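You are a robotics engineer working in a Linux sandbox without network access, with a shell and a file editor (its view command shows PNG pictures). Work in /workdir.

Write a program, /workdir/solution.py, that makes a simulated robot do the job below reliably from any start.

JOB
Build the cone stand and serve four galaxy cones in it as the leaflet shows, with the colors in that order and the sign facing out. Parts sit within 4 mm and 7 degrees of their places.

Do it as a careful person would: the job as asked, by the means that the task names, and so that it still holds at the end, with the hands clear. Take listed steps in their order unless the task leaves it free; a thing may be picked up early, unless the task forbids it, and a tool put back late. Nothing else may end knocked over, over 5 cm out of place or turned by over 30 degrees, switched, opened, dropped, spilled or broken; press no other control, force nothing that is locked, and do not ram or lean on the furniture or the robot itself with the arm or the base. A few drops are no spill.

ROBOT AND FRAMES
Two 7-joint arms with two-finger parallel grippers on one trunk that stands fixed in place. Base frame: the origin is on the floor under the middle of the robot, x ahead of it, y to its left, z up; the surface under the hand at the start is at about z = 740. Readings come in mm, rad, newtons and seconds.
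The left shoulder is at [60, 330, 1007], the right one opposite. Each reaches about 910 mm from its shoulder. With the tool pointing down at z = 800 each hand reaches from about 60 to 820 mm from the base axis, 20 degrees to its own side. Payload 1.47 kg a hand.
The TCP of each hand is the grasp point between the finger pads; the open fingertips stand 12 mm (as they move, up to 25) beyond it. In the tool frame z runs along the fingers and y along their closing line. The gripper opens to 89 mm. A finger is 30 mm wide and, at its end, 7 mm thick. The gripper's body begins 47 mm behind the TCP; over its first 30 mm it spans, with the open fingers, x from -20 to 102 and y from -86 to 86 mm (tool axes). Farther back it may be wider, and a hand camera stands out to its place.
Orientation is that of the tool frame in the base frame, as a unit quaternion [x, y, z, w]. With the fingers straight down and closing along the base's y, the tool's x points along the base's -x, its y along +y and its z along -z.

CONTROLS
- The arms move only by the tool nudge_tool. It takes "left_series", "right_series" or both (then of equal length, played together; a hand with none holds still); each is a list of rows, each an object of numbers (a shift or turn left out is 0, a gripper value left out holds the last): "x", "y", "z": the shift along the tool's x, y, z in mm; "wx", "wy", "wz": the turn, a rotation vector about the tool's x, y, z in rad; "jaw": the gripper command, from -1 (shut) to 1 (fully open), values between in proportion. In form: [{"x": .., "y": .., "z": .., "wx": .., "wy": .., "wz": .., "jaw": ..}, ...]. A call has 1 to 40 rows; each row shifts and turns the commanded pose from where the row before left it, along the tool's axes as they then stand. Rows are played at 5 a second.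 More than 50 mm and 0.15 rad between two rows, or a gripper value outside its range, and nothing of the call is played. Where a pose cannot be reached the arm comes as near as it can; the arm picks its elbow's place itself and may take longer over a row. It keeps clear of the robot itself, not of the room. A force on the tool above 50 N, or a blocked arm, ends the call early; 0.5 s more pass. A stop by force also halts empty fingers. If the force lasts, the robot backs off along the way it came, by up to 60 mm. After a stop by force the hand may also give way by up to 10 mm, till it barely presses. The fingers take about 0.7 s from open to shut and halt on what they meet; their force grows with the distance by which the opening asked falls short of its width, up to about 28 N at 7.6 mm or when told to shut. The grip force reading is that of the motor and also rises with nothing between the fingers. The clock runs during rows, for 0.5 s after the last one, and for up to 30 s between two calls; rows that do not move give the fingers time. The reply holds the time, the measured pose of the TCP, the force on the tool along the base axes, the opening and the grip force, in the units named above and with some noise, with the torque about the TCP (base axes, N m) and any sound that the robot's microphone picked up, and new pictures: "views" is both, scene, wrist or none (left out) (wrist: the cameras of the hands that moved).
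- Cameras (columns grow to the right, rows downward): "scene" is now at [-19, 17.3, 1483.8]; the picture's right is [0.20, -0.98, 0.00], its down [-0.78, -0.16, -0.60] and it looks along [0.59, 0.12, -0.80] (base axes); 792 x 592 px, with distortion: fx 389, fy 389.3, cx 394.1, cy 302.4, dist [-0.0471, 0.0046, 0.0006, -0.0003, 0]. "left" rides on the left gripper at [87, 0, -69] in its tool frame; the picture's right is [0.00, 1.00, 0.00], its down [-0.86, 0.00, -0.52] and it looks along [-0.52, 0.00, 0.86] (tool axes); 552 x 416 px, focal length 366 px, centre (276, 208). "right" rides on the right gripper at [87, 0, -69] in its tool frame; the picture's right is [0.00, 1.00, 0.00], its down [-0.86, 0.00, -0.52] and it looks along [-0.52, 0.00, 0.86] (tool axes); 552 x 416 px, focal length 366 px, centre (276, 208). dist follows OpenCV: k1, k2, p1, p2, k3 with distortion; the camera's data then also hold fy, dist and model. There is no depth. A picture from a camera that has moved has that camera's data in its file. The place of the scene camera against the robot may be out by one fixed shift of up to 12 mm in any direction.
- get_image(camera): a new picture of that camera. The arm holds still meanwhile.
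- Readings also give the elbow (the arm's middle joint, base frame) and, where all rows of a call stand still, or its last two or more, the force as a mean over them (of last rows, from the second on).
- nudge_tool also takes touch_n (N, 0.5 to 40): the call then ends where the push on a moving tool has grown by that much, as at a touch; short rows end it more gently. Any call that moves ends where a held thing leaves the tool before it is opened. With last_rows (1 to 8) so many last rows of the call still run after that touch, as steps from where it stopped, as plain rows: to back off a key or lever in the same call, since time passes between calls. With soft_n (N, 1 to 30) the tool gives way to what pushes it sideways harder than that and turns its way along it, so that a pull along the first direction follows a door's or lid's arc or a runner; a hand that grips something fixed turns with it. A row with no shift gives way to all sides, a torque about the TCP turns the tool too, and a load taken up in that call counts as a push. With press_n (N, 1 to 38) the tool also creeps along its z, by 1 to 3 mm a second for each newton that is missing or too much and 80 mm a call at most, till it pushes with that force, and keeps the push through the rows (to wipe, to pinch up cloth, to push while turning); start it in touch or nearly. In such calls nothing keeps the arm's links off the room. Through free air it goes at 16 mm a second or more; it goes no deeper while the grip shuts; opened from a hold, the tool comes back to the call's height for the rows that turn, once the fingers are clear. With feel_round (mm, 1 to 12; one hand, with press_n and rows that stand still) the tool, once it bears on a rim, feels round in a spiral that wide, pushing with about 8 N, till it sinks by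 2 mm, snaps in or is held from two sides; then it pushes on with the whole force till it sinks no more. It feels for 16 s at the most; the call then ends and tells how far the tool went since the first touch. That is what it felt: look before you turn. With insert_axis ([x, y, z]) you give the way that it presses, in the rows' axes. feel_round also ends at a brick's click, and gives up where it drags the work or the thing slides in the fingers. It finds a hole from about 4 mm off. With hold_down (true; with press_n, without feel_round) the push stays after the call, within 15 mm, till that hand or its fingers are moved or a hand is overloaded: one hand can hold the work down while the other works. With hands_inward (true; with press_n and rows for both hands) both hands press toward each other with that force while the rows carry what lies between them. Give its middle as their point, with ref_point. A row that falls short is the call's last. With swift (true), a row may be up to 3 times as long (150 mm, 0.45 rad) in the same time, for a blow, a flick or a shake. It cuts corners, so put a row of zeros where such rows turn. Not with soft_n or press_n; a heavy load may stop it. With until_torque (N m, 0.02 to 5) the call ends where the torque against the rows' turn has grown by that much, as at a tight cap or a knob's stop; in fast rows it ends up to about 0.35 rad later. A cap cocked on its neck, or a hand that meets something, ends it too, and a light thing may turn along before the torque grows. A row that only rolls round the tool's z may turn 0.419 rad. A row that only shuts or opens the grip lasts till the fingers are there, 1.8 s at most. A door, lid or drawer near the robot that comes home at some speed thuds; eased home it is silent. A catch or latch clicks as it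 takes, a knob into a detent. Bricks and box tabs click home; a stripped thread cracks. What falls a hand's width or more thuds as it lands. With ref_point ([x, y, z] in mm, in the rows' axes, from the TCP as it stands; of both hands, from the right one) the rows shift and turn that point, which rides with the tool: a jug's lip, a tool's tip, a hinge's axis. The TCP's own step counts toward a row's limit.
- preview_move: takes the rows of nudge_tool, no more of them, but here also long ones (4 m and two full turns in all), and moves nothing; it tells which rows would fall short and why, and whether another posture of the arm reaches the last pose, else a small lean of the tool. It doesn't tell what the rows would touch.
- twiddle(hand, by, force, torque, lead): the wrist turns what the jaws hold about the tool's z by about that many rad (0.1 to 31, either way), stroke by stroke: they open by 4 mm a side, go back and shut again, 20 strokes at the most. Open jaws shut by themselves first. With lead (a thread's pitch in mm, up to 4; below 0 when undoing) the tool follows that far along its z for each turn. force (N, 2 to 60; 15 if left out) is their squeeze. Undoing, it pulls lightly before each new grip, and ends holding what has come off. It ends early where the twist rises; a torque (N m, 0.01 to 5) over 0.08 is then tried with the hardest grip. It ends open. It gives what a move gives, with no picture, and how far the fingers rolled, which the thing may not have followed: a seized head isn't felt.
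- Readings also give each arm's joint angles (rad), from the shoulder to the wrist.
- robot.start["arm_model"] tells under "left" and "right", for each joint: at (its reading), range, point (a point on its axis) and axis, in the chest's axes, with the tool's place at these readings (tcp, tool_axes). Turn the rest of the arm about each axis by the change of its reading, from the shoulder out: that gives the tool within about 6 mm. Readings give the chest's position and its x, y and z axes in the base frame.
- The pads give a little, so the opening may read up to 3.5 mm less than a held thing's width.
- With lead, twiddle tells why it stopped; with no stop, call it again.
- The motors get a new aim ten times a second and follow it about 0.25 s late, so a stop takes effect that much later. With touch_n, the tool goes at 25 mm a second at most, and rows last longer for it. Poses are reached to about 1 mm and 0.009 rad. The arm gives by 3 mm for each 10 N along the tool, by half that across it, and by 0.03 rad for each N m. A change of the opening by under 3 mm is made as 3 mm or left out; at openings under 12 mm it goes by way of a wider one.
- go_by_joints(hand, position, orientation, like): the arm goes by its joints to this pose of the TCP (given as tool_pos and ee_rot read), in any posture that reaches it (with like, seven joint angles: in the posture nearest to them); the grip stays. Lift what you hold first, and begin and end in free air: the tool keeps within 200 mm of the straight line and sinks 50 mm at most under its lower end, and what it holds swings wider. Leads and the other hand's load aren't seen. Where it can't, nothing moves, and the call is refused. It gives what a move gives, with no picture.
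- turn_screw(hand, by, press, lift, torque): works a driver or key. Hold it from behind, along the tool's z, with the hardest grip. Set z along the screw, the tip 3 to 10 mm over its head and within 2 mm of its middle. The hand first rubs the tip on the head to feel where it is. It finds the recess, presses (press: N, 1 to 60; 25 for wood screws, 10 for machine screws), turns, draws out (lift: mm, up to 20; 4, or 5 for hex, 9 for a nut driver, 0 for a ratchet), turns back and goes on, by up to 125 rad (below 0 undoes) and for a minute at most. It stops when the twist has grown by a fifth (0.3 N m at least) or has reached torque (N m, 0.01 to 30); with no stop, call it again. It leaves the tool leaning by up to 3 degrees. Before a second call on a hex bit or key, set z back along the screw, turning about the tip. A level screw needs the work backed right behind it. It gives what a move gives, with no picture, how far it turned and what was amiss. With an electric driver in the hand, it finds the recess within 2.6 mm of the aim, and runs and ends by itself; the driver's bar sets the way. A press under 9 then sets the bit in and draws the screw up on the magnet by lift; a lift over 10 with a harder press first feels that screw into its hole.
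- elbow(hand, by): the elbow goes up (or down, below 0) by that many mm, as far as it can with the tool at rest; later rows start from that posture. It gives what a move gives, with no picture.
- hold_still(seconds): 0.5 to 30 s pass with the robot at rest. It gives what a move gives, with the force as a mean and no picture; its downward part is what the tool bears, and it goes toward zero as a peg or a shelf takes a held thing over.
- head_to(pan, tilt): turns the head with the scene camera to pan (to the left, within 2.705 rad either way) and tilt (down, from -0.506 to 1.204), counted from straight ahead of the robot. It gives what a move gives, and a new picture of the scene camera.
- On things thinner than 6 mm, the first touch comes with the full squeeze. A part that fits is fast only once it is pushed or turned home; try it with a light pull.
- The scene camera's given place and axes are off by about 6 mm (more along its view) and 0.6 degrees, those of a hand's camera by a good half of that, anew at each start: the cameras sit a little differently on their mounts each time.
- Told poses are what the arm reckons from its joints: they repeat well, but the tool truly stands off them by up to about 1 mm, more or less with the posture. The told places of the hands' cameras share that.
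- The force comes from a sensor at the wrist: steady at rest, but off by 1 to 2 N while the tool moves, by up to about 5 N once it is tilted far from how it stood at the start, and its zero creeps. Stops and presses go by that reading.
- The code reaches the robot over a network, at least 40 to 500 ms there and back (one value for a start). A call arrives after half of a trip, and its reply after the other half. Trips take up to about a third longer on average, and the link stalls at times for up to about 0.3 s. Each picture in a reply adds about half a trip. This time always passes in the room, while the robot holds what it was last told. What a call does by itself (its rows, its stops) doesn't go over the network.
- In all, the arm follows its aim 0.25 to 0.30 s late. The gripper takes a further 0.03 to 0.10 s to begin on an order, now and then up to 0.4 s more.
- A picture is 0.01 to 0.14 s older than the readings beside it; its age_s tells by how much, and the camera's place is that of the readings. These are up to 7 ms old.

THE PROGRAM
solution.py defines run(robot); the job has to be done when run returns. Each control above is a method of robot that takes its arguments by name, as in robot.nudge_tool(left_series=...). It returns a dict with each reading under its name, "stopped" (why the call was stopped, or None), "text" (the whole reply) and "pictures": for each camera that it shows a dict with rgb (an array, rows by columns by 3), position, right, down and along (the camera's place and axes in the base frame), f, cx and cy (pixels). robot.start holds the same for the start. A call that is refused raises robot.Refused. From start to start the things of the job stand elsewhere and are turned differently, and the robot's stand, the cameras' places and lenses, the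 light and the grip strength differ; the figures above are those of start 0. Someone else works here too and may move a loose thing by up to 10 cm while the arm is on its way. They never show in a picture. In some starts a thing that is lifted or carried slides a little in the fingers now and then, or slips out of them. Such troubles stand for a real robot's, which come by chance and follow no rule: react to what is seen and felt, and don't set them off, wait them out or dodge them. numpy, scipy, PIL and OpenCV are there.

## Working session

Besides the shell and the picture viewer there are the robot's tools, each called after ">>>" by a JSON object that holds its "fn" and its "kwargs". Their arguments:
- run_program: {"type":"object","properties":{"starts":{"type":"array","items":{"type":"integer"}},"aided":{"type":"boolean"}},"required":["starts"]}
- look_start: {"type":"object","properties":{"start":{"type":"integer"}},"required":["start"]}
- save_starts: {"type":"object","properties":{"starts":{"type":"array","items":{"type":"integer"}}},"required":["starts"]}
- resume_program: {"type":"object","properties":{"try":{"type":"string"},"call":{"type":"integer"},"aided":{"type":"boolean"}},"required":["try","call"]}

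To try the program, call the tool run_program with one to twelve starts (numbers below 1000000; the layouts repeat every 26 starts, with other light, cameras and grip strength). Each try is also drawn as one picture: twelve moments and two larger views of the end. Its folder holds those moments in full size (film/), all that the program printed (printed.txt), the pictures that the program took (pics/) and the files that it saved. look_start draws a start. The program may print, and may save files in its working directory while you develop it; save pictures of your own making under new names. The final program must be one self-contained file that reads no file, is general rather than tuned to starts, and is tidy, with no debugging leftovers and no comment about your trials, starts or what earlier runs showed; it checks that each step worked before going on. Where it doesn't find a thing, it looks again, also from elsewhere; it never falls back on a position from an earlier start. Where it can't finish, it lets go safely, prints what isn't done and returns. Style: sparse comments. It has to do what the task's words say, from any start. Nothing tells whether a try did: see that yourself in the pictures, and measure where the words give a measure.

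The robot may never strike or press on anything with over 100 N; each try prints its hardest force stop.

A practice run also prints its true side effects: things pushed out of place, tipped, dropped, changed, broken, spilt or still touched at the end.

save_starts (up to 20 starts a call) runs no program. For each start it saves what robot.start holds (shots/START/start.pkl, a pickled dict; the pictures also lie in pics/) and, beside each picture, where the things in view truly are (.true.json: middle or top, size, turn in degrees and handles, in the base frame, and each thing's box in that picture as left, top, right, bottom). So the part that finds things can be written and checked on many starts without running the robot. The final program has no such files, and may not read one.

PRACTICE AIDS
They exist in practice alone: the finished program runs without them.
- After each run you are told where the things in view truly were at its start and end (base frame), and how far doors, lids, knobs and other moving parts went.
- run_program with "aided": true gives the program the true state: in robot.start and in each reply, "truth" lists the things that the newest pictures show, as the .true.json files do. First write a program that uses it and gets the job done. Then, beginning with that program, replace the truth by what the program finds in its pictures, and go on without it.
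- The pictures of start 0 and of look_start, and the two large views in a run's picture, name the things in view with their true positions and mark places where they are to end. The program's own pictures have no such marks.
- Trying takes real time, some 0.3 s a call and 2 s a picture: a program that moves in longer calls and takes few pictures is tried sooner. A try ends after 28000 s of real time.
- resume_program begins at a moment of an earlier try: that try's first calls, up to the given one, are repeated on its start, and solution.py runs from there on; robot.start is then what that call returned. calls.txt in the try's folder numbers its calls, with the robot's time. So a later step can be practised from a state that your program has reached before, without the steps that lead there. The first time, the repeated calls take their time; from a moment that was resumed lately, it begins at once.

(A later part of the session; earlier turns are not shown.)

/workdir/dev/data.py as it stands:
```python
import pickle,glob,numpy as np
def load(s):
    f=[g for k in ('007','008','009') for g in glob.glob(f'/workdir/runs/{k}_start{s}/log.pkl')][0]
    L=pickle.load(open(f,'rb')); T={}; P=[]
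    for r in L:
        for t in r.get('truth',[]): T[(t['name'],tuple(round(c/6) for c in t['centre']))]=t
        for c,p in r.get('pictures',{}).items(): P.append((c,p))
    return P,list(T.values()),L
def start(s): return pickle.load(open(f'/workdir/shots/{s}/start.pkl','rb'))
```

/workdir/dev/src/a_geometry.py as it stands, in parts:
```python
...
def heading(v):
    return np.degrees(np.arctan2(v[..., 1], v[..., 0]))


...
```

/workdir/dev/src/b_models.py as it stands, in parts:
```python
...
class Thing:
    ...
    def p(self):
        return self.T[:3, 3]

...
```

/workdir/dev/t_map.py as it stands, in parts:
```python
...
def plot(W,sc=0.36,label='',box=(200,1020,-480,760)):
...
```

```bash
cd /workdir/dev; cat src/h_*.py; cat h.py; cat build.py; cat ed.py
```

```text
# ---------------------------------------------------------------- the job

# Offsets at which a part is tried if it doesn't go straight in, and how coarse they are for each kind.
HOPS = np.array([(x, y, 0) for x, y in [(0, 0), (1, 0), (-1, 0), (2, 0), (-2, 0), (0.5, 0.9), (-0.5, -0.9), (-0.5, 0.9),
                                        (0.5, -0.9), (1.5, 0.9), (-1.5, -0.9), (-1.5, 0.9), (1.5, -0.9), (0, 1.8),
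                                        (0, -1.8), (3, 0), (-3, 0)]])
HOP_SIZE = {"cone": 4.0, "ball": 2.0, "wafer": 1.5}


class Job(Table):
    arm = None

    def stand(self):
        """The base and what sits fast on it."""
        return [self.the("base"), *filter(None, [self.sitter("rail", 0)])]

    # ------------------------------------------------------------ taking

    def renew(self, thing, views, slack=3.0, hiding=()):
        """Corrects a thing's pose from close views. Tells whether they bear it out."""
        found, score = rate(thing, views, [*self.but(thing), *hiding], slack, reaches=(14, 9, 6, 4, 3, 2))
        note("renew", thing, found, score)
        if score and score > SURE:
            thing.T = found.T
        return score is None or score > SURE

    def take(self, taking):
        arm, part, hold, width = taking.arm, taking.part, taking.spin @ taking.hold, taking.width
        others = self.but(part)
        plays = spaced(LEAST_PLAY, min(GRIPS[part.kind].play, OPEN - width), 3)
        room = hand_room(np.array([part.T @ hold] * len(plays)), width + plays, others, 4)
        self.arm = self.use(arm)
        arm.open_to(width + plays[room >= min(room[0], 4) - 0.3].max())
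        part.failed_grips.append(part.T @ hold)
        arm.travel(part.T @ hold @ shift(z=-LOOKS[0]), self.things)
        views = []
        for back in LOOKS:
            arm.reach(part.T @ hold @ shift(z=-back), 8)
            views.append(arm.look())
            if not self.renew(part, views):
                raise Trouble(f"the {part} is no longer where it was")
        T, held = part.T @ hold, part.at(part.T @ taking.spin)
        way = way_out(arm, T, held, width, others)
        if way is None or hand_room(T, arm.gap, others) < 0:
            part.failed_grips.pop()
            raise Trouble(f"the {part} has to be taken another way")
        try:
            arm.reach(T, 5, touch_n=7)
            arm.open_to(squeezed(part.kind, width))
            note("gripped", part, arm.gap, width)
            if abs(arm.gap - width + 2) > 5 or arm.gap < arm.asked + 1:
                raise Trouble(f"the grip on the {part} failed")
            arm.load = held.at(inverse(arm.T) @ held.T)
            self.things.remove(part)
            arm.load_view = arm.look()
            for T in way:
                arm.reach(T, 5, touch_n=20, rough=True)
        except Trouble:
            if arm.load is None:
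                self.back_out(arm, width + LEAST_PLAY + 2)
            raise
        self.weigh_up(arm, arm.look())

    def back_out(self, arm, gap, looks=()):
        """Opens the fingers and draws them back, with views on the way."""
        arm.load, start, views = None, arm.T, []
        arm.open_to(min(gap, OPEN))
        for back in looks or LOOKS[1:]:
            arm.slide(start @ shift(z=-back), 7)
            views += [arm.look()] if looks else []
        return views

    def weigh_up(self, arm, view):
        """Follows the load where it has slid or swung in the fingers since the last look."""
        before, hold = arm.load_view, arm.load.T
        if before.agrees(view, arm.load.at(before.tool @ hold)):
            note("still", arm.load.at(view.tool @ hold))
            return
        across = np.abs(hold[1, :3]) > 0.7
        spread = np.r_[np.where(across, 0.7, 4), np.where(across, 5, 1)]

        def apparent(seen_in, guess):
            found, share, count = fit(arm.load.at(seen_in.tool @ guess), [seen_in], spread, (), (12, 7, 4, 3, 2))
            return inverse(seen_in.tool) @ found.T, share * min(count / 60, 1)

        (old, usual), pads = apparent(before, hold), shift(z=fingertip(arm.gap) - 10)
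        best = apparent(view, old)
        for swings, bar in (([-12, 0, 12], 0.93), (np.arange(-96, 97, 12), 0.55), ([-8, 0, 8], 0.8)):
            if best[1] < bar * usual:
                start = old if len(swings) > 3 else best[0]
                fits = [apparent(view, pads @ shift(x, 0, z) @ turn("y", swing) @ inverse(pads) @ start)
                        for x, z, swing in grid([-7, 0, 7], [-7, 0, 7], swings)]
                best = max([best, *[(T, 0.92 * share) for T, share in fits]], key=score_of)
        note("weigh", arm.load.at(view.tool @ hold), arm.load.at(view.tool @ best[0] @ inverse(old) @ hold), best[1])
        arm.load.T, arm.load_view = best[0] @ inverse(old) @ hold, view
        if best[1] < 0.5 * usual or angle(arm.load.axis, hold[:3, 2]) > 20:
            raise Trouble(f"the {arm.load} has swung in the hand")

    # ------------------------------------------------------------ putting

    def bring(self, arm, goal, rise):
        """Carries the load to above a goal, turned whichever way suits the arm, and returns the view from there."""
        for _ in range(4):
            poses = putting(arm, arm.load.kind, goal, inverse(arm.load.T), arm.gap, self.things, rise)[0]
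            arm.travel(moved(poses[:8], UP * rise), self.things)
            view, planned = arm.look(), arm.load.T
            self.weigh_up(arm, view)
            if distance(arm.load.T, planned) < 8 and angle(arm.load.axis, planned[:3, 2]) < 8:
                return view
        raise Trouble(f"the {arm.load} keeps sliding in the hand")

    @staticmethod
    def tool_for(arm, goal):
        """The tool's pose that puts the load at the goal with the least turn from the present one."""
        now = arm.carried.T
        if arm.load.kind not in FLAT:
            goal = frame(goal[:3, 2], now[:3, 0], goal[:3, 3])
        elif arm.load.kind == "rail" and goal[:3, 0] @ now[:3, 0] < 0:
            goal = goal @ FLIP
        return goal @ inverse(arm.load.T)

    def sight(self, arm, view, kind, slot):
        """The pose of the seat below the load, as a view shows it."""
        base, *riders = self.stand()
        hiding = [*self.but(base, *riders), arm.carried]
        found, share, count = fit(base, [view], (1, 1, 0.01, 0.01, 0.01, 0.3), hiding, (5, 3, 2), riders)
        note("stand", base, found, share, count)
        if count > 150 and share < 0.35:
            raise Trouble("the stand is no longer where it was")
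        if count > 60 and share > SURE:
            for thing in [*filter(None, [self.sitter(*place) for place in PLACES]), base]:
                thing.T = found.T @ inverse(base.T) @ thing.T
        seat = self.seat(kind, slot)
        if kind != "wafer":
            return seat
        ball = self.sitter("ball", slot)
        if not ball or not self.renew(ball, [view], 1.0, [arm.carried]):
            raise Trouble("the ball is no longer on its seat")
        return moved(seat, (ball.p + 22 * ball.axis - seat[:3, 3]) * [1, 1, 0])

    def put(self, arm, kind, slot):
        depth = DEPTH[kind]
        for hops in (HOPS[:3], HOPS[:9], HOPS[9:]):
            view = self.bring(arm, self.seat(kind, slot), depth + HOVER)
            T = self.tool_for(arm, self.sight(arm, view, kind, slot))
            arm.reach(moved(T, UP * (depth + 7)), 6)
            for hop in carry(turn("z", heading(T[:3, 1]) + 90), hops * HOP_SIZE.get(kind, 1)):
                if self.insert(arm, T, hop):
                    return self.release(arm)
            arm.reach(moved(T, UP * (depth + HOVER)), 5, rough=True)
        raise Trouble(f"the {arm.load} doesn't go in")

    def insert(self, arm, T, hop):
        """Lowers the load until it touches. Tells whether it is home."""
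        kind, near = arm.load.kind, min(DEPTH[arm.load.kind], 14) + 3
        aim = moved(T, hop)
        if kind == "cone":
            # The tip swings about the hole in the rail.
            pivot = shift(*(T @ arm.load.T @ [0, 0, 15, 1])[:3])
            aim = pivot @ twist(np.r_[0, 0, 0, hop[1], -hop[0], 0] / 72) @ inverse(pivot) @ T
        if DEPTH[kind] > 14 and kind != "cone":
            near = DEPTH[kind] + 3
        stopped = arm.slide(moved(aim, UP * near), 4, touch_n=4)
        stopped = stopped or arm.slide(moved(aim, UP * -2.5), 1.3, touch_n=4)
        short = arm.T[2, 3] - aim[2, 3]
        note("insert", kind, hop[:2], short, bool(stopped), arm.read("force"))
        if short < {"cone": 5, "ball": 5, "wafer": 12}.get(kind, 3.5):
            return True
        arm.slide(moved(arm.T, UP * max(near - short, 4)), 3)
        return False

    def release(self, arm):
        """Lets go, and sees whether the part stayed."""
        part = arm.carried
        self.things.append(part)
        views = self.back_out(arm, arm.gap + 10, LOOKS[::-1])
        if not self.renew(part, views):
            raise Trouble(f"the {part} didn't stay where it was put")

    def resting_place(self, arm, seat):
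        """A free place on the table for the load, if possible one from which it can be taken to its seat."""
        load, base, hold = arm.load, self.the("base"), inverse(arm.load.T)
        spots = grid(range(360, 720, 30), np.arange(-420, self.the("cone board").p[1], 30), [TABLE + 5])
        room = np.min([thing.gap(spots) for thing in self.things], 0) - load.model.radius
        cost = np.maximum(70 - room, 0) / 8 + sum(np.abs(np.linalg.norm(spots - other.shoulder, axis=1) - 600)
                                                  for other in self.arms) / 150
        best = np.inf, None
        for _ in range(4):
            spot = spots[cost.argmin()]
            cost[np.linalg.norm(spots - spot, axis=1) < 90] = np.inf
            for T, there in laid(load.kind):
                rest = shift(*spot[:2]) @ T
                there += putting(arm, load.kind, rest, hold, arm.gap, self.things, HOVER)[1].min(initial=np.inf)
                if there < best[0] and clearance(carry(rest, load.model.shell) + 9 * UP, self.things).min() > 5:
                    back = best_taking(self.arms, load.at(rest), self.things, seat, min(best[0] - there, 30))
                    best = min(best, (there + (back.cost if back else 40), rest), key=lambda pair: pair[0])
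            if best[0] < 22:
                break
        note("rest", best[0])
        if best[1] is None:
            raise Stuck(f"there is no place to put the {load} down")
        return best[1]

    def lay_down(self, arm, seat):
        rest = self.resting_place(arm, seat)
        self.bring(arm, rest, HOVER)
        T = self.tool_for(arm, rest)
        arm.reach(moved(T, UP * 8), 5, rough=True, touch_n=4)
        arm.slide(moved(T, UP * -3), 1.5, touch_n=3)
        self.release(arm)

    # ------------------------------------------------------------ the steps

    def advance(self):
        """Seats one part of the first step that isn't done, or brings one nearer."""
        kind = self.open_seats()[0][0]
        slots = [slot for name, slot in self.open_seats() if name == kind]
        seated = [self.sitter(kind, slot, (30, 30)) for slot in range(len(SEATS[kind]))]
        pairs = [(seated[slot], slot) for slot in slots if seated[slot]] or [
            (part, self.order.index(part.colour) if part.colour else slots[0])
            for part in self.all(kind) if part not in seated]
        pairs.sort(key=lambda pair: min(np.linalg.norm(arm.shoulder - pair[0].p) for arm in self.arms))
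        for direct, (part, slot) in itertools.product((True, False), pairs):
            seat = self.seat(kind, slot)
            taking = best_taking(self.arms, part, self.but(part), seat if direct else None)
            if taking:
                note("plan", part, slot, direct, taking.cost, taking.arm.side, taking.width)
                self.take(taking)
                return self.put(taking.arm, kind, slot) if direct else self.lay_down(taking.arm, seat)
        raise Stuck(f"no hand can get at the {pairs[0][0]}")

    def recover(self):
        """Frees the hand in use, and looks round the place where things went wrong."""
        spot = Thing("ball", shift(*self.arm.T[:2, 3], TABLE + 30))
        if self.arm.load:
            self.lay_down(self.arm, self.seat(self.arm.load.kind, 0))
        self.take_stock(self.look_at(spot, 400, 2))

    def inspect(self):
        """Looks the whole stand over."""
        base = self.the("base")
        self.take_stock([view for x in (-70, 70)
                         for view in self.look_at(Thing("ball", base.T @ shift(x, ROW_Y, 125)), 300, 2)])

    def build(self):
        troubles, inspected, troubled = 0, False, False
        while troubled or not inspected or self.open_seats():
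            note("step")
            try:
                if troubled:
                    self.recover()
                    troubled = False
                elif self.open_seats():
                    inspected = False
                    self.advance()
                else:
                    self.inspect()
                    inspected = True
            except Trouble as trouble:
                print(trouble)
                note("trouble", trouble)
                troubles, troubled = troubles + 1, True
                if troubles > 20:
                    raise Stuck("too much has gone wrong")
        self.use(None)

    def give_up(self, reason):
        """Puts down what is held, takes the hands away and tells what is left to do."""
        print(f"The job is not finished: {reason}.")
        for arm in self.arms:
            with contextlib.suppress(Trouble, Stuck):
                if arm.load:
                    self.lay_down(arm, None)
            with contextlib.suppress(Trouble):
                if arm.load:
                    arm.slide(moved(arm.T, UP * (TABLE - arm.T[2, 3])), 4, touch_n=4)
                    self.back_out(arm, OPEN)
                arm.travel(PARKED[arm.side], self.things)
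        left = self.open_seats() if self.order and self.all("base") else PLACES
        print("Not in place:", ", ".join(f"{kind} {slot + 1}" for kind, slot in left) or "nothing that was seen")


def note(*what):
    pass


def run(robot):
    job = Job(robot)
    try:
        job.survey()
        job.build()
    except (Stuck, Trouble) as reason:
        job.give_up(reason)
    else:
        print("The stand is built and the four cones are served.")
import pickle,traceback,io,time as _time
class Rec:
    def __init__(s,r): s.r=r; s.start=r.start; s.Refused=r.Refused; s.log=[]; s.n=0; s.t=0
    def __getattr__(s,n):
        def f(**k):
            try: x=getattr(s.r,n)(**k)
            finally: s.n+=1
            y={a:b for a,b in x.items() if a!='text'}; y['call']=(n,k); y['n']=s.n
            if x.get('pictures'):
                y['pictures']={c:{**p,'rgb':cv2.imencode('.jpg',p['rgb'],[1,96])[1]} for c,p in x['pictures'].items()}
                s.npic+=1
            s.log.append(y); s.t=x.get('clock',s.t); return x
        return f
    npic=0
_R=None;_J=None;_OUT=open('notes.txt','w');_EV=[];_CK={};_STATE=None
def dump_state(J):
    keep={k:v for k,v in J.__dict__.items() if k not in('robot','arms') and not callable(v)}; pool=[]
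    def enc(x):
        if isinstance(x,Thing):
            if x not in pool: pool.append(x)
            return ('THING',pool.index(x))
        if isinstance(x,Arm): return ('ARM',J.arms.index(x))
        if isinstance(x,dict): return {k:enc(v) for k,v in x.items()}
        if isinstance(x,list): return [enc(v) for v in x]
        return x
    rest=enc(keep); arms=[enc({k:getattr(a,k) for k in('mount','asked','load')}) for a in J.arms]
    return pickle.dumps({'things':[{k:v for k,v in t.__dict__.items() if k!='model'} for t in pool],'rest':rest,'arms':arms})
def load_state(J,b):
    d=pickle.loads(b); th=[]
    for x in d['things']:
        t=Thing(x['kind'],x['T']); t.__dict__.update(x); th.append(t)
    def dec(x):
        if isinstance(x,tuple) and len(x)==2 and isinstance(x[0],str) and x[0]=='THING': return th[x[1]]
        if isinstance(x,tuple) and len(x)==2 and isinstance(x[0],str) and x[0]=='ARM': return J.arms[x[1]]
        if isinstance(x,dict): return {k:dec(v) for k,v in x.items()}
        if isinstance(x,list): return [dec(v) for v in x]
        return x
    J.__dict__.update(dec(d['rest']))
    for a,m in zip(J.arms,d['arms']): a.__dict__.update(dec(m))
def _f(x):
    if isinstance(x,Thing): return f'{x}@{x.p.round(0).astype(int).tolist()}'+(f'^{x.T[:3,2].round(2).tolist()}' if x.T[2,2]<.999 else '')
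    if isinstance(x,(float,np.floating)): return f'{x:.2f}'
    if isinstance(x,(np.ndarray,tuple)): return str(np.round(x,1).tolist())
    return str(x)
def _true(t):
    nm={'cone':'waffle','ball':f'{t.colour} ice','base':'stand base'}.get(t.kind,t.kind)
    for r in _R.log[::-1]:
        if r.get('truth'):
            c=[x for x in r['truth'] if nm in x['name']]
            if not c: return ''
            x=min(c,key=lambda x:np.linalg.norm(t.p-x['centre']))
            if np.linalg.norm(t.p-x['centre'])>25: return ' err?'
            return f" err{(t.p-x['centre']).round(1).tolist()} tilt{angle(t.axis,UP):.1f}/{x['tilt']}"
    return ''
def note(*w):
    s=f'[{_R.n} p{_R.npic-1} {_R.t:.0f}s] '
    if w[0] in('renew','weigh','check','stand'):
        d=w[2].p-w[1].p; s+=f'{w[0]} {w[1]} {w[2].p.round(1).tolist()} d{d.round(1).tolist()} {angle(w[1].axis,w[2].axis):.1f}deg '+' '.join(map(_f,w[3:]))+_true(w[2])
        if w[0]=='check' and (w[3] is None or (w[3]>0.62 and np.linalg.norm(d)<1.5)): return
        _EV.append((w[0],_R.npic-1,w[1].kind,w[1].T.copy(),w[2].T.copy(),[(t.kind,t.T.copy(),t.colour) for t in _J.things if t is not w[1]]))
    elif w[0]=='still':
        s+=f'still {w[1]} {w[1].p.round(1).tolist()} d[0,0,0] 0.0deg 1.0'+_true(w[1]); _EV.append(('weigh',_R.npic-1,w[1].kind,w[1].T.copy(),w[1].T.copy(),[]))
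    elif w[0]=='step':
        _CK[_R.n]=dump_state(_J); s+='step '+' '.join(map(_f,w[1:]))
    else: s+=' '.join(map(_f,w))
    _OUT.write(s+'\n'); _OUT.flush()
_run=run
def run(robot):
    global _R,_J
    _R=Rec(robot); t0=_time.process_time()
    init=Job.__init__
    def new_init(s,r):
        global _J
        _J=s; init(s,r)
        if _STATE: _R.n=_STATE[0]; load_state(s,_STATE[1]); s.survey=lambda:None
    Job.__init__=new_init
    try: _run(_R)
    except Exception: print(traceback.format_exc()[-600:]); _OUT.write(traceback.format_exc())
    finally:
        pickle.dump({'log':_R.log,'mounts':{a.side:a.mount for a in _J.arms},'ev':_EV,'ck':_CK,'world':[(t.kind,t.T,t.colour) for t in _J.things]},open('log.pkl','wb'))
        _OUT.write(f'cpu {_time.process_time()-t0:.0f}\n'); _OUT.flush()
import glob,sys,pickle
src=''.join(open(f).read().rstrip('\n')+'\n' if i==0 else '\n\n'+open(f).read().strip('\n')+'\n' for i,f in enumerate(sorted(glob.glob('/workdir/dev/src/*.py'))))
for extra in sys.argv[1:]:
    if ':' in extra:
        run,n=extra.split(':'); ck=pickle.load(open(glob.glob(f'/workdir/runs/{run}*/log.pkl')[0],'rb'))['ck']
        src+=f'\n_STATE=({n},{ck[int(n)]!r})\n'
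    else: src+='\n\n'+open('/workdir/dev/'+extra).read()
open('/workdir/solution.py','w').write(src)
def sub(f,a,b):
    f='/workdir/dev/src/'+[x for x in __import__('os').listdir('/workdir/dev/src') if x.startswith(f+'_')][0]
    s=open(f).read(); assert s.count(a)==1,(f,a,s.count(a)); open(f,'w').write(s.replace(a,b))
def span(f,a,z,b):
    """replace from a up to (not including) z"""
    f='/workdir/dev/src/'+[x for x in __import__('os').listdir('/workdir/dev/src') if x.startswith(f+'_')][0]
    s=open(f).read(); assert s.count(a)==1,(f,a,s.count(a)); i=s.index(a); j=s.index(z,i+1) if z else len(s); open(f,'w').write(s[:i]+b+s[j:])
```

```bash
cd /workdir/dev; ls ../runs | tail -8; cat t_sum.py; cat t_log.py; cat lib.py; cat t_ev.py; cat t_feas.py
```

```text
021_start7
022_start7
023_start1
023_start7
024_start0
024_start1
025_start0
025_start1
"""terse digest of runs: t_sum.py RUNPREFIX [v]"""
import glob,sys,re
for f in sorted(glob.glob(f'/workdir/runs/{sys.argv[1]}*/notes.txt')):
    print('==',f.split('/')[-2]); cur=''; L=open(f).read().splitlines()
    for l in L:
        m=re.match(r'\[(\d+) p(-?\d+) (\d+)s\] (\w+) ?(.*)',l)
        if not m: cur+='\n'+l[:150]; continue
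        n,p,t,w,r=m.groups()
        if w=='step': print(cur) if cur else 0; cur=f'{n}:'
        elif w=='plan':
            x=re.match(r'(.*?)@\[(\d+), (-?\d+).*? (\d) (True|False) ([\d.]+) (\w+)',r); cur+=f' {x[1]}({x[2]},{x[3]})>{x[4] if x[5]=="True" else "relay"} {x[7][0].upper()}{float(x[6]):.0f}'
        elif w in('renew','weigh','check','stand','still'):
            x=re.match(r'(.*?) \[.*?\] d\[(.*?)\] ([\d.]+)deg (\S+)( \d+)?(?: err\[(.*?)\] tilt([\d.]+)/(\d+))?',r)
            d=sum(float(a)**2 for a in x[2].split(','))**.5; e=sum(float(a)**2 for a in x[6].split(','))**.5 if x[6] else 0
            te=abs(min(float(x[7]),180-float(x[7]))-min(int(x[8]),180-int(x[8]))) if x[6] else 0
            low=x[4]!='None' and float(x[4])<(0.55 if w!='stand' or int(x[5])>100 else -1)
            if w=='weigh' or d>3 and x[1]!='leaflet' or float(x[3])>5 or low or e>3 or te>3.5 or (x[4]=='None' and w=='renew'): cur+=f' [p{p} {w} {x[1]} d{d:.1f}/{x[3]}° s{x[4]}'+(f' e{e:.1f}/{te:.0f}°' if x[6] else '')+']'
        elif w=='insert': cur+=' i'+re.search(r'\] (-?[\d.]+)',r)[1][:-1]
        elif w=='gripped': x=r.split(); cur+=f' g{float(x[-2])-float(x[-1]):.1f}'
        elif w=='seek':
            s=float(r.split()[-1])
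            if (cur and cur[0].isdigit() and s>0.25) or 0.25<s<0.62: cur+=f' [p{p} seek {r.split("^")[0]} {s if "^" in r else ""}]'
        elif w=='leaflet': cur+=' '+''.join(a[:2] for a in re.findall(r"'(\w+)'",r))
        else: cur+=f' [p{p} {w} {r[:110]}]'
    print(cur, t+'s')
from lib import *
d=pickle.load(open(glob.glob(f'/workdir/runs/{sys.argv[1]}*/log.pkl')[0],'rb')); a,b=map(int,sys.argv[2:4]); R={}
for r in d['log']:
    R.update(r)
    if a<=r['n']<=b:
        n,k=r['call']; side=[s for s in HANDS if s+'_series' in k or k.get('hand')==s or k.get('camera')==s]
        if not side or n=='get_image': print(r['n'],n); continue
        s=side[0]; rows=k.get(s+'_series',[])
        print(r['n'],n[:5],s[0],len(rows),f"{R['clock']:.1f}",np.round(R[s+'_tool_pos']).astype(int),'z',Rotation.from_quat(R[s+'_ee_rot']).as_matrix()[:,2].round(2),'q',np.round(R[s+'_joint angles'],1),'F',np.round(R[s+'_force']).astype(int),'g',R[s+'_finger_gap'],(r['stopped'] or '')[:60])
import glob,sys,pickle,time
sys.path.insert(0,'/workdir/dev')
for _f in sorted(glob.glob('/workdir/dev/src/*.py')): exec(compile(open(_f).read(),_f,'exec'))
from data import load,start
from sheet import sheet
def draw(view,things,others=(),sc=2,col=(0,255,0),im=None):
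    if im is None: im=cv2.resize(np.clip(view.rgb,0,255).astype(np.uint8),None,fx=sc,fy=sc,interpolation=cv2.INTER_CUBIC)
    for t in things:
        for pts,n,cue in outline(t,view,[o for o in others if o is not t]):
            for u,v in (view.project(pts)+0.5)*sc: 
                if 0<=int(v)<im.shape[0]-1 and 0<=int(u)<im.shape[1]-1: im[int(v):int(v)+2,int(u):int(u)+2]=col
    return im
def run_views(run):
    d=pickle.load(open(glob.glob(f'/workdir/runs/{run}*/log.pkl')[0],'rb')); V=[]; R={}
    for r in d['log']:
        R.update(r)
        for c,p in r.get('pictures',{}).items():
            V.append((c,p,R.get(c+'_finger_gap'),r.get('truth')))
    def get(i):
        c,p,g,t=V[i]; v=View({**p,'rgb':cv2.imdecode(p['rgb'],1)},d['mounts'].get(c,np.eye(4)),c,g); v.truth=t; v.side=c; return v
    return d,get,len(V)
def note(*w): pass
from lib import *
d,get,n=run_views(sys.argv[1]); ims=[]; lab=[]
for a in sys.argv[2:]:
    i=int(a); v=get(i); im=None
    for w,pi,kind,T0,T1,oth in d['ev']:
        if pi==i: im=draw(v,[Thing(kind,T1)],[Thing(*o) for o in oth] if w=='renew' else [],im=im,col=(0,255,0) if w=='weigh' else (0,255,255))
    ims.append(im if im is not None else v.rgb.astype(np.uint8)); lab.append(a)
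sheet(ims,'/tmp/a.png',3,1.1,lab)
from lib import *
import multiprocessing as mp
WW=pickle.load(open('true_worlds.pkl','rb'))
SE={"sign":[(0,SLOT_Y,25)],"pillar":[(x,ROW_Y,42) for x in PILLAR_X],"rail":[(0,ROW_Y,79)],**{k:[(x,ROW_Y,z) for x in CONE_X] for k,z in (('cone',56.5),('ball',127.5),('wafer',159.5))}}
def one(s):
    W=[Thing(*w) for w in WW[s]]; S=start(s); K=[Linkage(S,h) for h in HANDS]; out=f'{s}:'; t0=time.time()
    for k,h in zip(K,'LR'): k.side=h
    base=[w for w in W if w.kind=='base'][0]
    for kind in SE:
        todo=[w for w in W if w.kind==kind][:len(SE[kind])]; slots=list(range(len(SE[kind]))); out+=f' {kind}'
        while todo:
            best=None
            for p in todo:
                sl=list(COLOURS).index(p.colour) if kind=='ball' else slots[0]; seat=base.T@shift(*SE[kind][sl])
                b=best_taking(K,p,[w for w in W if w is not p],seat,best[0].cost if best else np.inf)
                if b: best=b,seat,sl
            if best: b,seat,sl=best; p=b.part; out+=f' {b.arm.side}{b.cost:.0f}'
            else:
                R=[(best_taking(K,p,[w for w in W if w is not p]),p) for p in todo]; b,p=min(R,key=lambda r:r[0].cost if r[0] else 99)
                sl=list(COLOURS).index(p.colour) if kind=='ball' else slots[0]; seat=base.T@shift(*SE[kind][sl])
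                out+=f' ({b.arm.side}{b.cost:.0f})' if b else f' XX{p.p[:2].round().astype(int)}'
            p.T=seat; todo.remove(p); slots.remove(sl)
    return out+f' {time.time()-t0:.0f}s'
if __name__=='__main__':
    print({k:(len(g.T),g.firm.sum()) for k,g in GRIPS.items()})
    for o in mp.Pool(2).imap(one,[int(a) for a in sys.argv[1:]] or range(26)): print(o,flush=True)
```

```bash
cd /workdir/dev; export OMP_NUM_THREADS=1 OPENBLAS_NUM_THREADS=1; ls -d ../runs/025*; for d in ../runs/025*; do ls $d; done; python3 t_sum.py 025_start1 2>&1 | cut -c1-260 | head -80
```

```text
../runs/025_start0
../runs/025_start1
calls.txt
film
film.png
log.pkl
notes.txt
pics
printed.txt
solution.py
calls.txt
film
film.png
log.pkl
notes.txt
pics
printed.txt
solution.py
== 025_start1
 blpiblpu
76: sign(800,-116)>0 R6 g-0.1 [p25 weigh sign d9.0/2.6° s0.82 e8.3/1°] [p26 weigh sign d2.6/0.1° s0.92 e6.5/2°] i11.0 i10.6 i11.0 [p27 still sign d0.0/0.0° s1.0 e6.7/2°] i10.8 i10.9 i10.7 i10.6 i10.6 i10.8 i10.6 i10.7 i10.6 [p28 still sign d0.0/0.0° s1.0 e6.8/
186: [p28 rest 0.51] [p29 weigh sign d2.1/1.2° s0.87 e5.5/1°] [p31 renew sign d5.1/0.5° s0.99 e1.4/0°]
206: sign(574,-329)>0 R0 g-0.1 [p37 weigh sign d0.5/0.4° s0.98 e2.7/0°] [p38 weigh sign d0.8/0.2° s0.99 e1.5/0°] i-0.9
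243: pillar(351,-129)>0 R0 g-0.2 i-0.6
280: pillar(617,190)>1 L1 g-0.2 i-0.3
318: rail(623,481)>0 L2 g-0.1 [p58 weigh rail d0.0/0.3° s1.00 e1.5/1°] [p59 stand base d0.3/0.0° s0.40 e2.0/0°] i-0.4
353: cone(581,336)>0 L3 g-3.1 [p65 still cone d0.0/0.0° s1.0 e3.6/0°] i1.0
390: cone(684,232)>1 L4 g-2.5 i-1.4
427: cone(718,343)>2 L4 g-2.5 i0.8
464: cone(886,521)>relay L19 g-2.5 [p86 rest 3.21]
505: cone(359,-118)>3 R3 g-2.5 [p94 weigh cone d1.1/1.2° s0.83 e1.6/1°] i-1.0
544: pink ball(543,246)>1 L8 [p98 renew pink ball d0.9/0.1° s0.26] [p98 trouble the pink ball is no longer where it was]
557: [p100 check pink ball d0.5/3.8° s0.00] [p100 check sign d1.5/0.2° s0.25 e1.6/0°] [p100 seek sign@[548, 29, 775] 0.30 ] [p100 seek ball@[489, 205, 763] 0.99 ] [p102 seek sign@[548, 29, 774] 0.99 ]
571: pink ball(488,206)>1 R8 g0.3 i0.5 [p109 renew pink ball d4.0/0.9° s0.80 e1.6/1°]
608: purple ball(597,-59)>3 L8 [p111 renew purple ball d0.3/0.6° s0.81 e2.2/4°] g-0.6 i0.7
646: black ball(684,-210)>2 R9 g-0.6 i-0.9 [p123 renew black ball d3.2/1.1° s0.69 e0.5/1°]
681: blue ball(713,-69)>0 R9 g0.3 i0.0 [p130 renew blue ball d3.4/0.5° s0.75 e1.7/2°]
718: wafer(618,-148)>0 R0 g-1.6 i-0.4
755: wafer(654,-149)>1 R1 g-1.0 i-1.3
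792: wafer(690,-149)>2 R1 g-1.3 i-1.4 [p151 renew wafer d0.9/2.1° s0.94 e3.0/0°]
829: wafer(727,-150)>3 R1 g-1.3 i1.2
866: [p162 check pink ball d4.8/3.6° s0.84 e1.4/1°] [p162 check wafer d3.2/0.1° s0.95 e0.6/0°] [p162 check wafer d3.8/1.3° s0.96 e2.0/0°]
cpu 161 1418s
```

```bash
cd /workdir/dev; export OMP_NUM_THREADS=1 OPENBLAS_NUM_THREADS=1; python3 t_sum.py 025_start0 2>&1 | cut -c1-700 | head -80; cat ../runs/025_start1/printed.txt | head -60
```

```text
== 025_start0
 blpiblpu
73: sign(797,-214)>0 R5 g0.0 [p25 weigh sign d12.2/1.3° s0.84 e6.1/1°] [p26 still sign d0.0/0.0° s1.0 e6.0/2°] i16.6 i6.6 [p26 trouble the sign is no longer in the right hand]
107: [p28 seek sign@[522, -9, 774] 0.78 ]
114: pillar(398,-235)>0 R0 g0.1 i-0.8
149: pillar(591,-194)>1 R1 g0.1 i-0.7
183: rail(624,403)>0 L2 g0.0 [p46 weigh rail d0.0/0.3° s1.00 e2.1/0°] [p47 stand base d1.4/0.0° s0.36 e1.6/0°] i-0.6
220: cone(409,515)>0 L3 g-1.8 [p52 trouble the cone is no longer in the left hand]
242: [p54 seek cone@[414, 506, 754] 0.88]
250: cone(414,506)>0 L3 g-2.6 [p59 stand base d3.1/0.0° s0.97 e2.1/0°] i-0.7
287: cone(474,282)>1 L3 g-2.6 [p66 weigh cone d0.1/0.3° s0.66 e2.2/0°] i0.2 [p68 renew cone d5.0/3.7° s0.91 e6.3/4°]
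324: cone(560,187)>2 L4 g-2.2 i0.6
362: cone(871,409)>3 L8 g-1.8 [p80 weigh cone d0.5/1.6° s0.99 e1.9/1°] i0.5
399: pink ball(469,-157)>1 L8 g-0.1 i1.2
436: blue ball(505,-295)>0 R7 g0.3 [p93 weigh blue ball d1.2/1.6° s0.56 e2.5/1°] i2.7 [p96 renew blue ball d3.2/1.7° s0.76 e2.7/0°]
475: black ball(735,-159)>2 R8 g-0.5 i-0.1 [p103 renew black ball d4.5/1.5° s0.74 e1.3/0°]
510: purple ball(911,-196)>3 R14 g-0.1 i0.6
547: wafer(616,-248)>0 R0 g-0.5 [p114 trouble the wafer is no longer in the right hand]
568: [p116 check blue ball d3.6/2.4° s0.85 e1.1/1°] [p116 seek wafer@[488, -134, 749] 0.83]
575: wafer(488,-134)>0 R12 [p117 renew wafer d0.8/1.0° s0.06 e5.5/13°] [p117 trouble the wafer is no longer where it was]
582:
589: wafer(488,-133)>0 R15 [p120 renew wafer d0.5/1.2° s0.36 e4.7/13°] [p120 trouble the wafer is no longer where it was]
596:
603: blue ball(407,5)>0 R10 g0.3 i1.0 [p129 renew blue ball d5.2/0.4° s0.75 e1.5/1°]
638: wafer(488,-133)>0 L18 [p130 renew wafer d2.7/4.1° s0.92 e3.1/8°] [p131 renew wafer d1.7/4.2° s0.94 e1.8/4°] [p131 trouble the wafer has to be taken another way]
652:
662:
cpu 164 995s
the sign doesn't go in
the pink ball is no longer where it was
The stand is built and the four cones are served.
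```

View /workdir/runs/025_start1/film.png

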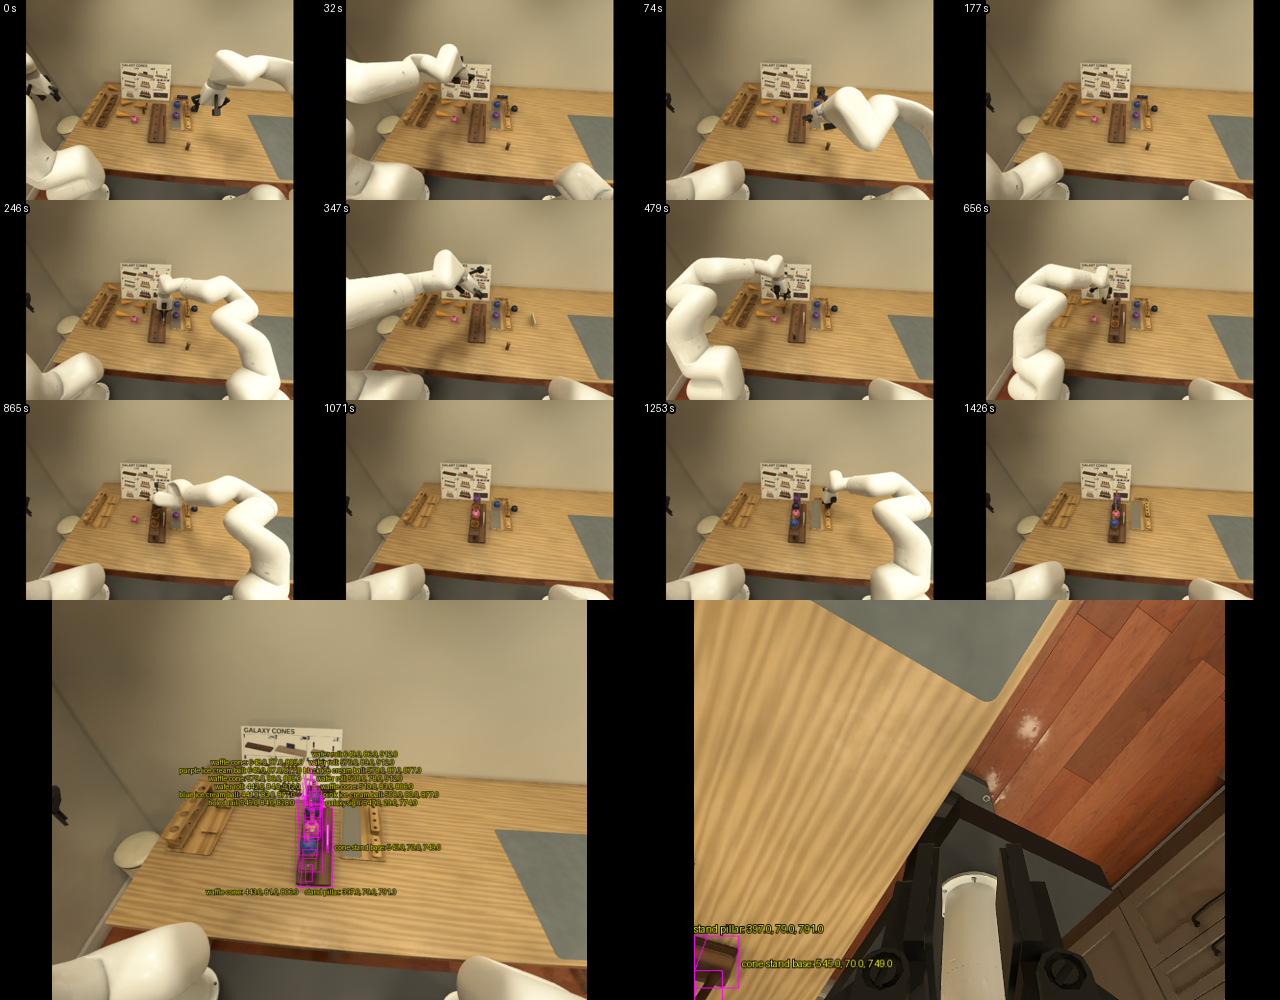

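View /workdir/start0/pics/000_scene.png

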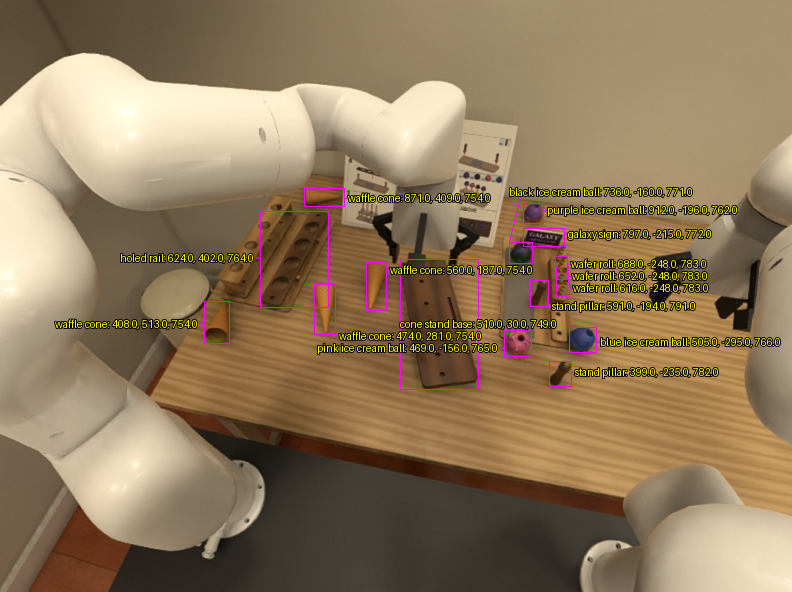

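```bash
cd /workdir; ls runs/025_start1/film; python3 - <<'E'
import json,glob
f=sorted(glob.glob('/workdir/shots/1/pics/*.true.json'))
print(f)
d=json.load(open(f[-1]))
print(json.dumps(d)[:1800])
E
```

```text
00_0s.png
01_32s.png
02_74s.png
03_177s.png
04_246s.png
05_347s.png
06_479s.png
07_656s.png
08_865s.png
09_1071s.png
10_1253s.png
11_1426s.png
['/workdir/shots/1/pics/000_left.true.json', '/workdir/shots/1/pics/000_right.true.json', '/workdir/shots/1/pics/000_scene.true.json']
{"time_s": 0.0, "things": [{"name": "cone stand base", "centre": [545.0, 71.0, 749.0], "size": [340.0, 116.0, 18.0], "yaw": 2.0, "tilt": 0, "foot_top_z": [740.0, 758.0], "box": [359, 307, 415, 424]}, {"name": "galaxy sign", "centre": [797.0, -115.0, 772.0], "size": [90.0, 6.0, 52.0], "yaw": -90.0, "tilt": 0, "foot_top_z": [746.0, 798.0], "box": [446, 279, 479, 293]}, {"name": "stand pillar", "centre": [616.0, 189.0, 782.0], "size": [22.0, 22.0, 84.0], "yaw": -87.0, "tilt": 0, "foot_top_z": [740.0, 824.0], "box": [342, 313, 354, 337]}, {"name": "stand pillar", "centre": [350.0, -128.0, 782.0], "size": [22.0, 22.0, 84.0], "yaw": -39.0, "tilt": 0, "foot_top_z": [740.0, 824.0], "box": [471, 421, 488, 445]}, {"name": "holed rail", "centre": [623.0, 481.0, 764.0], "size": [330.0, 54.0, 8.0], "yaw": -2.0, "tilt": 0, "foot_top_z": [760.0, 768.0], "box": [205, 279, 273, 374]}, {"name": "waffle cone", "centre": [580.0, 335.0, 754.0], "size": [51.0, 51.0, 115.0], "yaw": 179.0, "tilt": 78, "foot_top_z": [718.0, 791.0], "box": [266, 326, 312, 345]}, {"name": "blue ice cream ball", "centre": [711.0, -70.0, 771.0], "size": [54.0, 54.0, 45.0], "yaw": 153.0, "tilt": 0, "foot_top_z": [749.0, 794.0], "box": [437, 299, 458, 319]}, {"name": "wafer roll", "centre": [616.0, -148.0, 783.0], "size": [11.0, 11.0, 75.0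], "yaw": -90.0, "tilt": 0, "foot_top_z": [746.0, 821.0], "box": [477, 322, 484, 339]}, {"name": "waffle cone", "centre": [682.0, 232.0, 754.0], "size": [51.0, 51.0, 115.0], "yaw": -4.0, "tilt": 78, "foot_top_z": [718.0, 791.0], "box": [319, 303, 361, 322]}, {"name": "pink ice cream ball", "centre": [542.0, 245.0, 762.0], "size": [54.0, 54.0, 45.0], "yaw": 168.0, "tilt": 0, "foot_top_z": [740.0, 785.0], "box": [311, 341, 333, 364]}, {"name": "wafer roll", "centre": [652.0, -148.0, 7
```

```bash
cd /workdir/dev; export OMP_NUM_THREADS=1 OPENBLAS_NUM_THREADS=1; cat t_weigh.py; cat t_map.py; time python3 t_feas.py 3 11 17 6 25 9
```

```text
"""t_weigh.py RUN i j : track from picture i to j"""
from lib import *
import types
d,get,n=run_views(sys.argv[1])
def note(*w):
    print(w[0],w[1], *(['d',(w[2].p-w[1].p).round(1),round(angle(w[1].axis,w[2].axis),1),round(w[3],2),w[2].p.round(1),'tilt',round(angle(w[2].axis,UP))] if w[0]=='weigh' else []))
import lib; lib.note=note
for a in sys.argv[2:]:
    i,j=map(int,a.split(',')); e=[e for e in d['ev'] if e[0]=='weigh' and e[1]==i][0]; v0,v1=get(i),get(j)
    arm=types.SimpleNamespace(load=Thing(e[2],inverse(v0.tool)@e[4]),load_view=v0,gap=v1.gap); t0=time.time()
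    try: Job.weigh_up(None,arm,v1)
    except Trouble as t: print(t)
    print('   %.1fs'%(time.time()-t0),[ (x['centre'],x['tilt']) for x in v1.truth or [] if np.linalg.norm(x['centre']-v1.tool[:3,3])<80])
from lib import *
COL={'cone':(40,140,230),'base':(40,60,110),'rail':(40,60,110),'pillar':(0,0,0),'sign':(200,0,200),'wafer':(0,0,200),'leaflet':(230,230,230),'cone board':(150,190,210),'topping board':(170,170,170)}
BC={'blue':(255,80,0),'pink':(180,120,255),'black':(30,30,30),'purple':(160,0,120)}
def plot(W,sc=0.36,label='',box=(200,1020,-480,760)):
    x0,x1,y0,y1=box
    im=np.full((int((x1-x0)*sc),int((y1-y0)*sc),3),255,np.uint8)
    px=lambda p:np.c_[(y1-p[:,1])*sc,(x1-p[:,0])*sc].round().astype(np.int32)
    items=[(carry(t.T,s.corners),t) for t in W for s in t.model.solids]
    for c,t in sorted(items,key=lambda a:a[0][:,2].max()):
        col=BC.get(t.colour) or COL[t.kind]; h=cv2.convexHull(px(c))
        cv2.fillConvexPoly(im,h,col)
        if 'board' in t.kind: cv2.polylines(im,[h],True,(90,90,90))
    for y in (330,-330):
        for r in (725,874): cv2.polylines(im,[px(ring(r,0,200,60,y))],True,(0,200,0))
    cv2.putText(im,str(label),(4,im.shape[0]-6),0,0.7,(0,0,255),2); im[0]=0; im[:,0]=0
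    return im
if __name__=='__main__':
    WW=pickle.load(open('true_worlds.pkl','rb'))
    ims=[plot([Thing(*w) for w in WW[s]],label=s) for s in range(26)]+[None]*2
    ims=[i if i is not None else ims[0]*0 for i in ims]
    cv2.imwrite('/tmp/m1.png',np.vstack([np.hstack(ims[i:i+4]) for i in range(0,16,4)]))
    cv2.imwrite('/tmp/m2.png',np.vstack([np.hstack(ims[i:i+4]) for i in range(16,28,4)]))
{'sign': (54, np.int64(54)), 'pillar': (22, np.int64(22)), 'rail': (10, np.int64(10)), 'cone': (302, np.int64(37)), 'ball': (80, np.int64(26)), 'wafer': (22, np.int64(22))}
3: sign R7 pillar L0 R1 rail L1 cone L3 L5 L4 XX[880 496] ball L8 L8 R8 L9 wafer R1 R1 R1 R1 21s
11: sign R7 pillar L1 L1 rail L1 cone L3 L3 L4 XX[889 525] ball L8 L8 R13 R13 wafer R3 R2 R2 R2 10s
17: sign R13 pillar L0 R11 rail L1 cone L3 (L11) (L12) XX[875 642] ball L8 L8 L8 L11 wafer R2 R2 R1 R1 16s
6: sign R13 pillar R1 R1 rail L1 cone L4 L4 L6 XX[897 490] ball L8 R8 L8 L8 wafer R1 R1 R1 R1 20s
25: sign (R17) pillar L1 L0 rail L1 cone L4 L3 L3 L7 ball L8 L8 L10 R11 wafer R3 R2 R2 R2 12s
9: sign R5 pillar R2 R2 rail L1 cone L3 L6 L6 (L14) ball L8 L8 L8 R10 wafer R2 R1 R1 R1 12s
real	0m52.201s
user	1m31.584s
sys	0m0.730s
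```

```bash
cd /workdir/dev; export OMP_NUM_THREADS=1 OPENBLAS_NUM_THREADS=1; cat > t_x.py <<'E'
from t_map import *
WW=pickle.load(open('true_worlds.pkl','rb'))
ims=[plot([Thing(*w) for w in WW[s]],sc=1.0,label=s,box=(640,1020,200,760)) for s in (3,11,17,6)]
cv2.imwrite('/tmp/m1.png',np.vstack([np.hstack(ims[:2]),np.hstack(ims[2:])]))
for s in range(26):
    for k,T,c in WW[s]:
        if k=='cone':
            rim=(T@[0,0,57,1])[:3]; tip=(T@[0,0,-57,1])[:3]; r=lambda p:np.hypot(*(p[:2]-[60,330]))
            if r(T[:3,3])>780: print(s,T[:3,3].round(),'axis az',round(heading(T[:3,2])),'r mid/rim/tip',round(r(T[:3,3])),round(r(rim)),round(r(tip)))
E
python3 t_x.py
```

```text
0 [871. 409. 754.] axis az 115 r mid/rim/tip 815 798 835
1 [885. 520. 754.] axis az 75 r mid/rim/tip 847 874 822
2 [802. 596. 754.] axis az 34 r mid/rim/tip 788 843 734
3 [880. 496. 754.] axis az -68 r mid/rim/tip 837 848 829
4 [877. 447. 754.] axis az 4 r mid/rim/tip 825 881 770
6 [897. 490. 757.] axis az 180 r mid/rim/tip 852 797 908
8 [865. 501. 754.] axis az 79 r mid/rim/tip 823 846 803
9 [900. 493. 754.] axis az -70 r mid/rim/tip 856 866 849
11 [889. 525. 754.] axis az -60 r mid/rim/tip 852 870 837
12 [890. 359. 756.] axis az 98 r mid/rim/tip 831 826 839
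17 [889. 482. 754.] axis az -144 r mid/rim/tip 843 793 893
17 [875. 642. 754.] axis az -57 r mid/rim/tip 873 886 863
18 [917. 455. 754.] axis az -86 r mid/rim/tip 866 864 872
20 [873. 442. 754.] axis az 94 r mid/rim/tip 821 826 819
22 [881. 523. 754.] axis az 91 r mid/rim/tip 843 857 833
23 [806. 594. 757.] axis az 48 r mid/rim/tip 791 841 742
25 [808. 607. 754.] axis az 115 r mid/rim/tip 798 795 804
```

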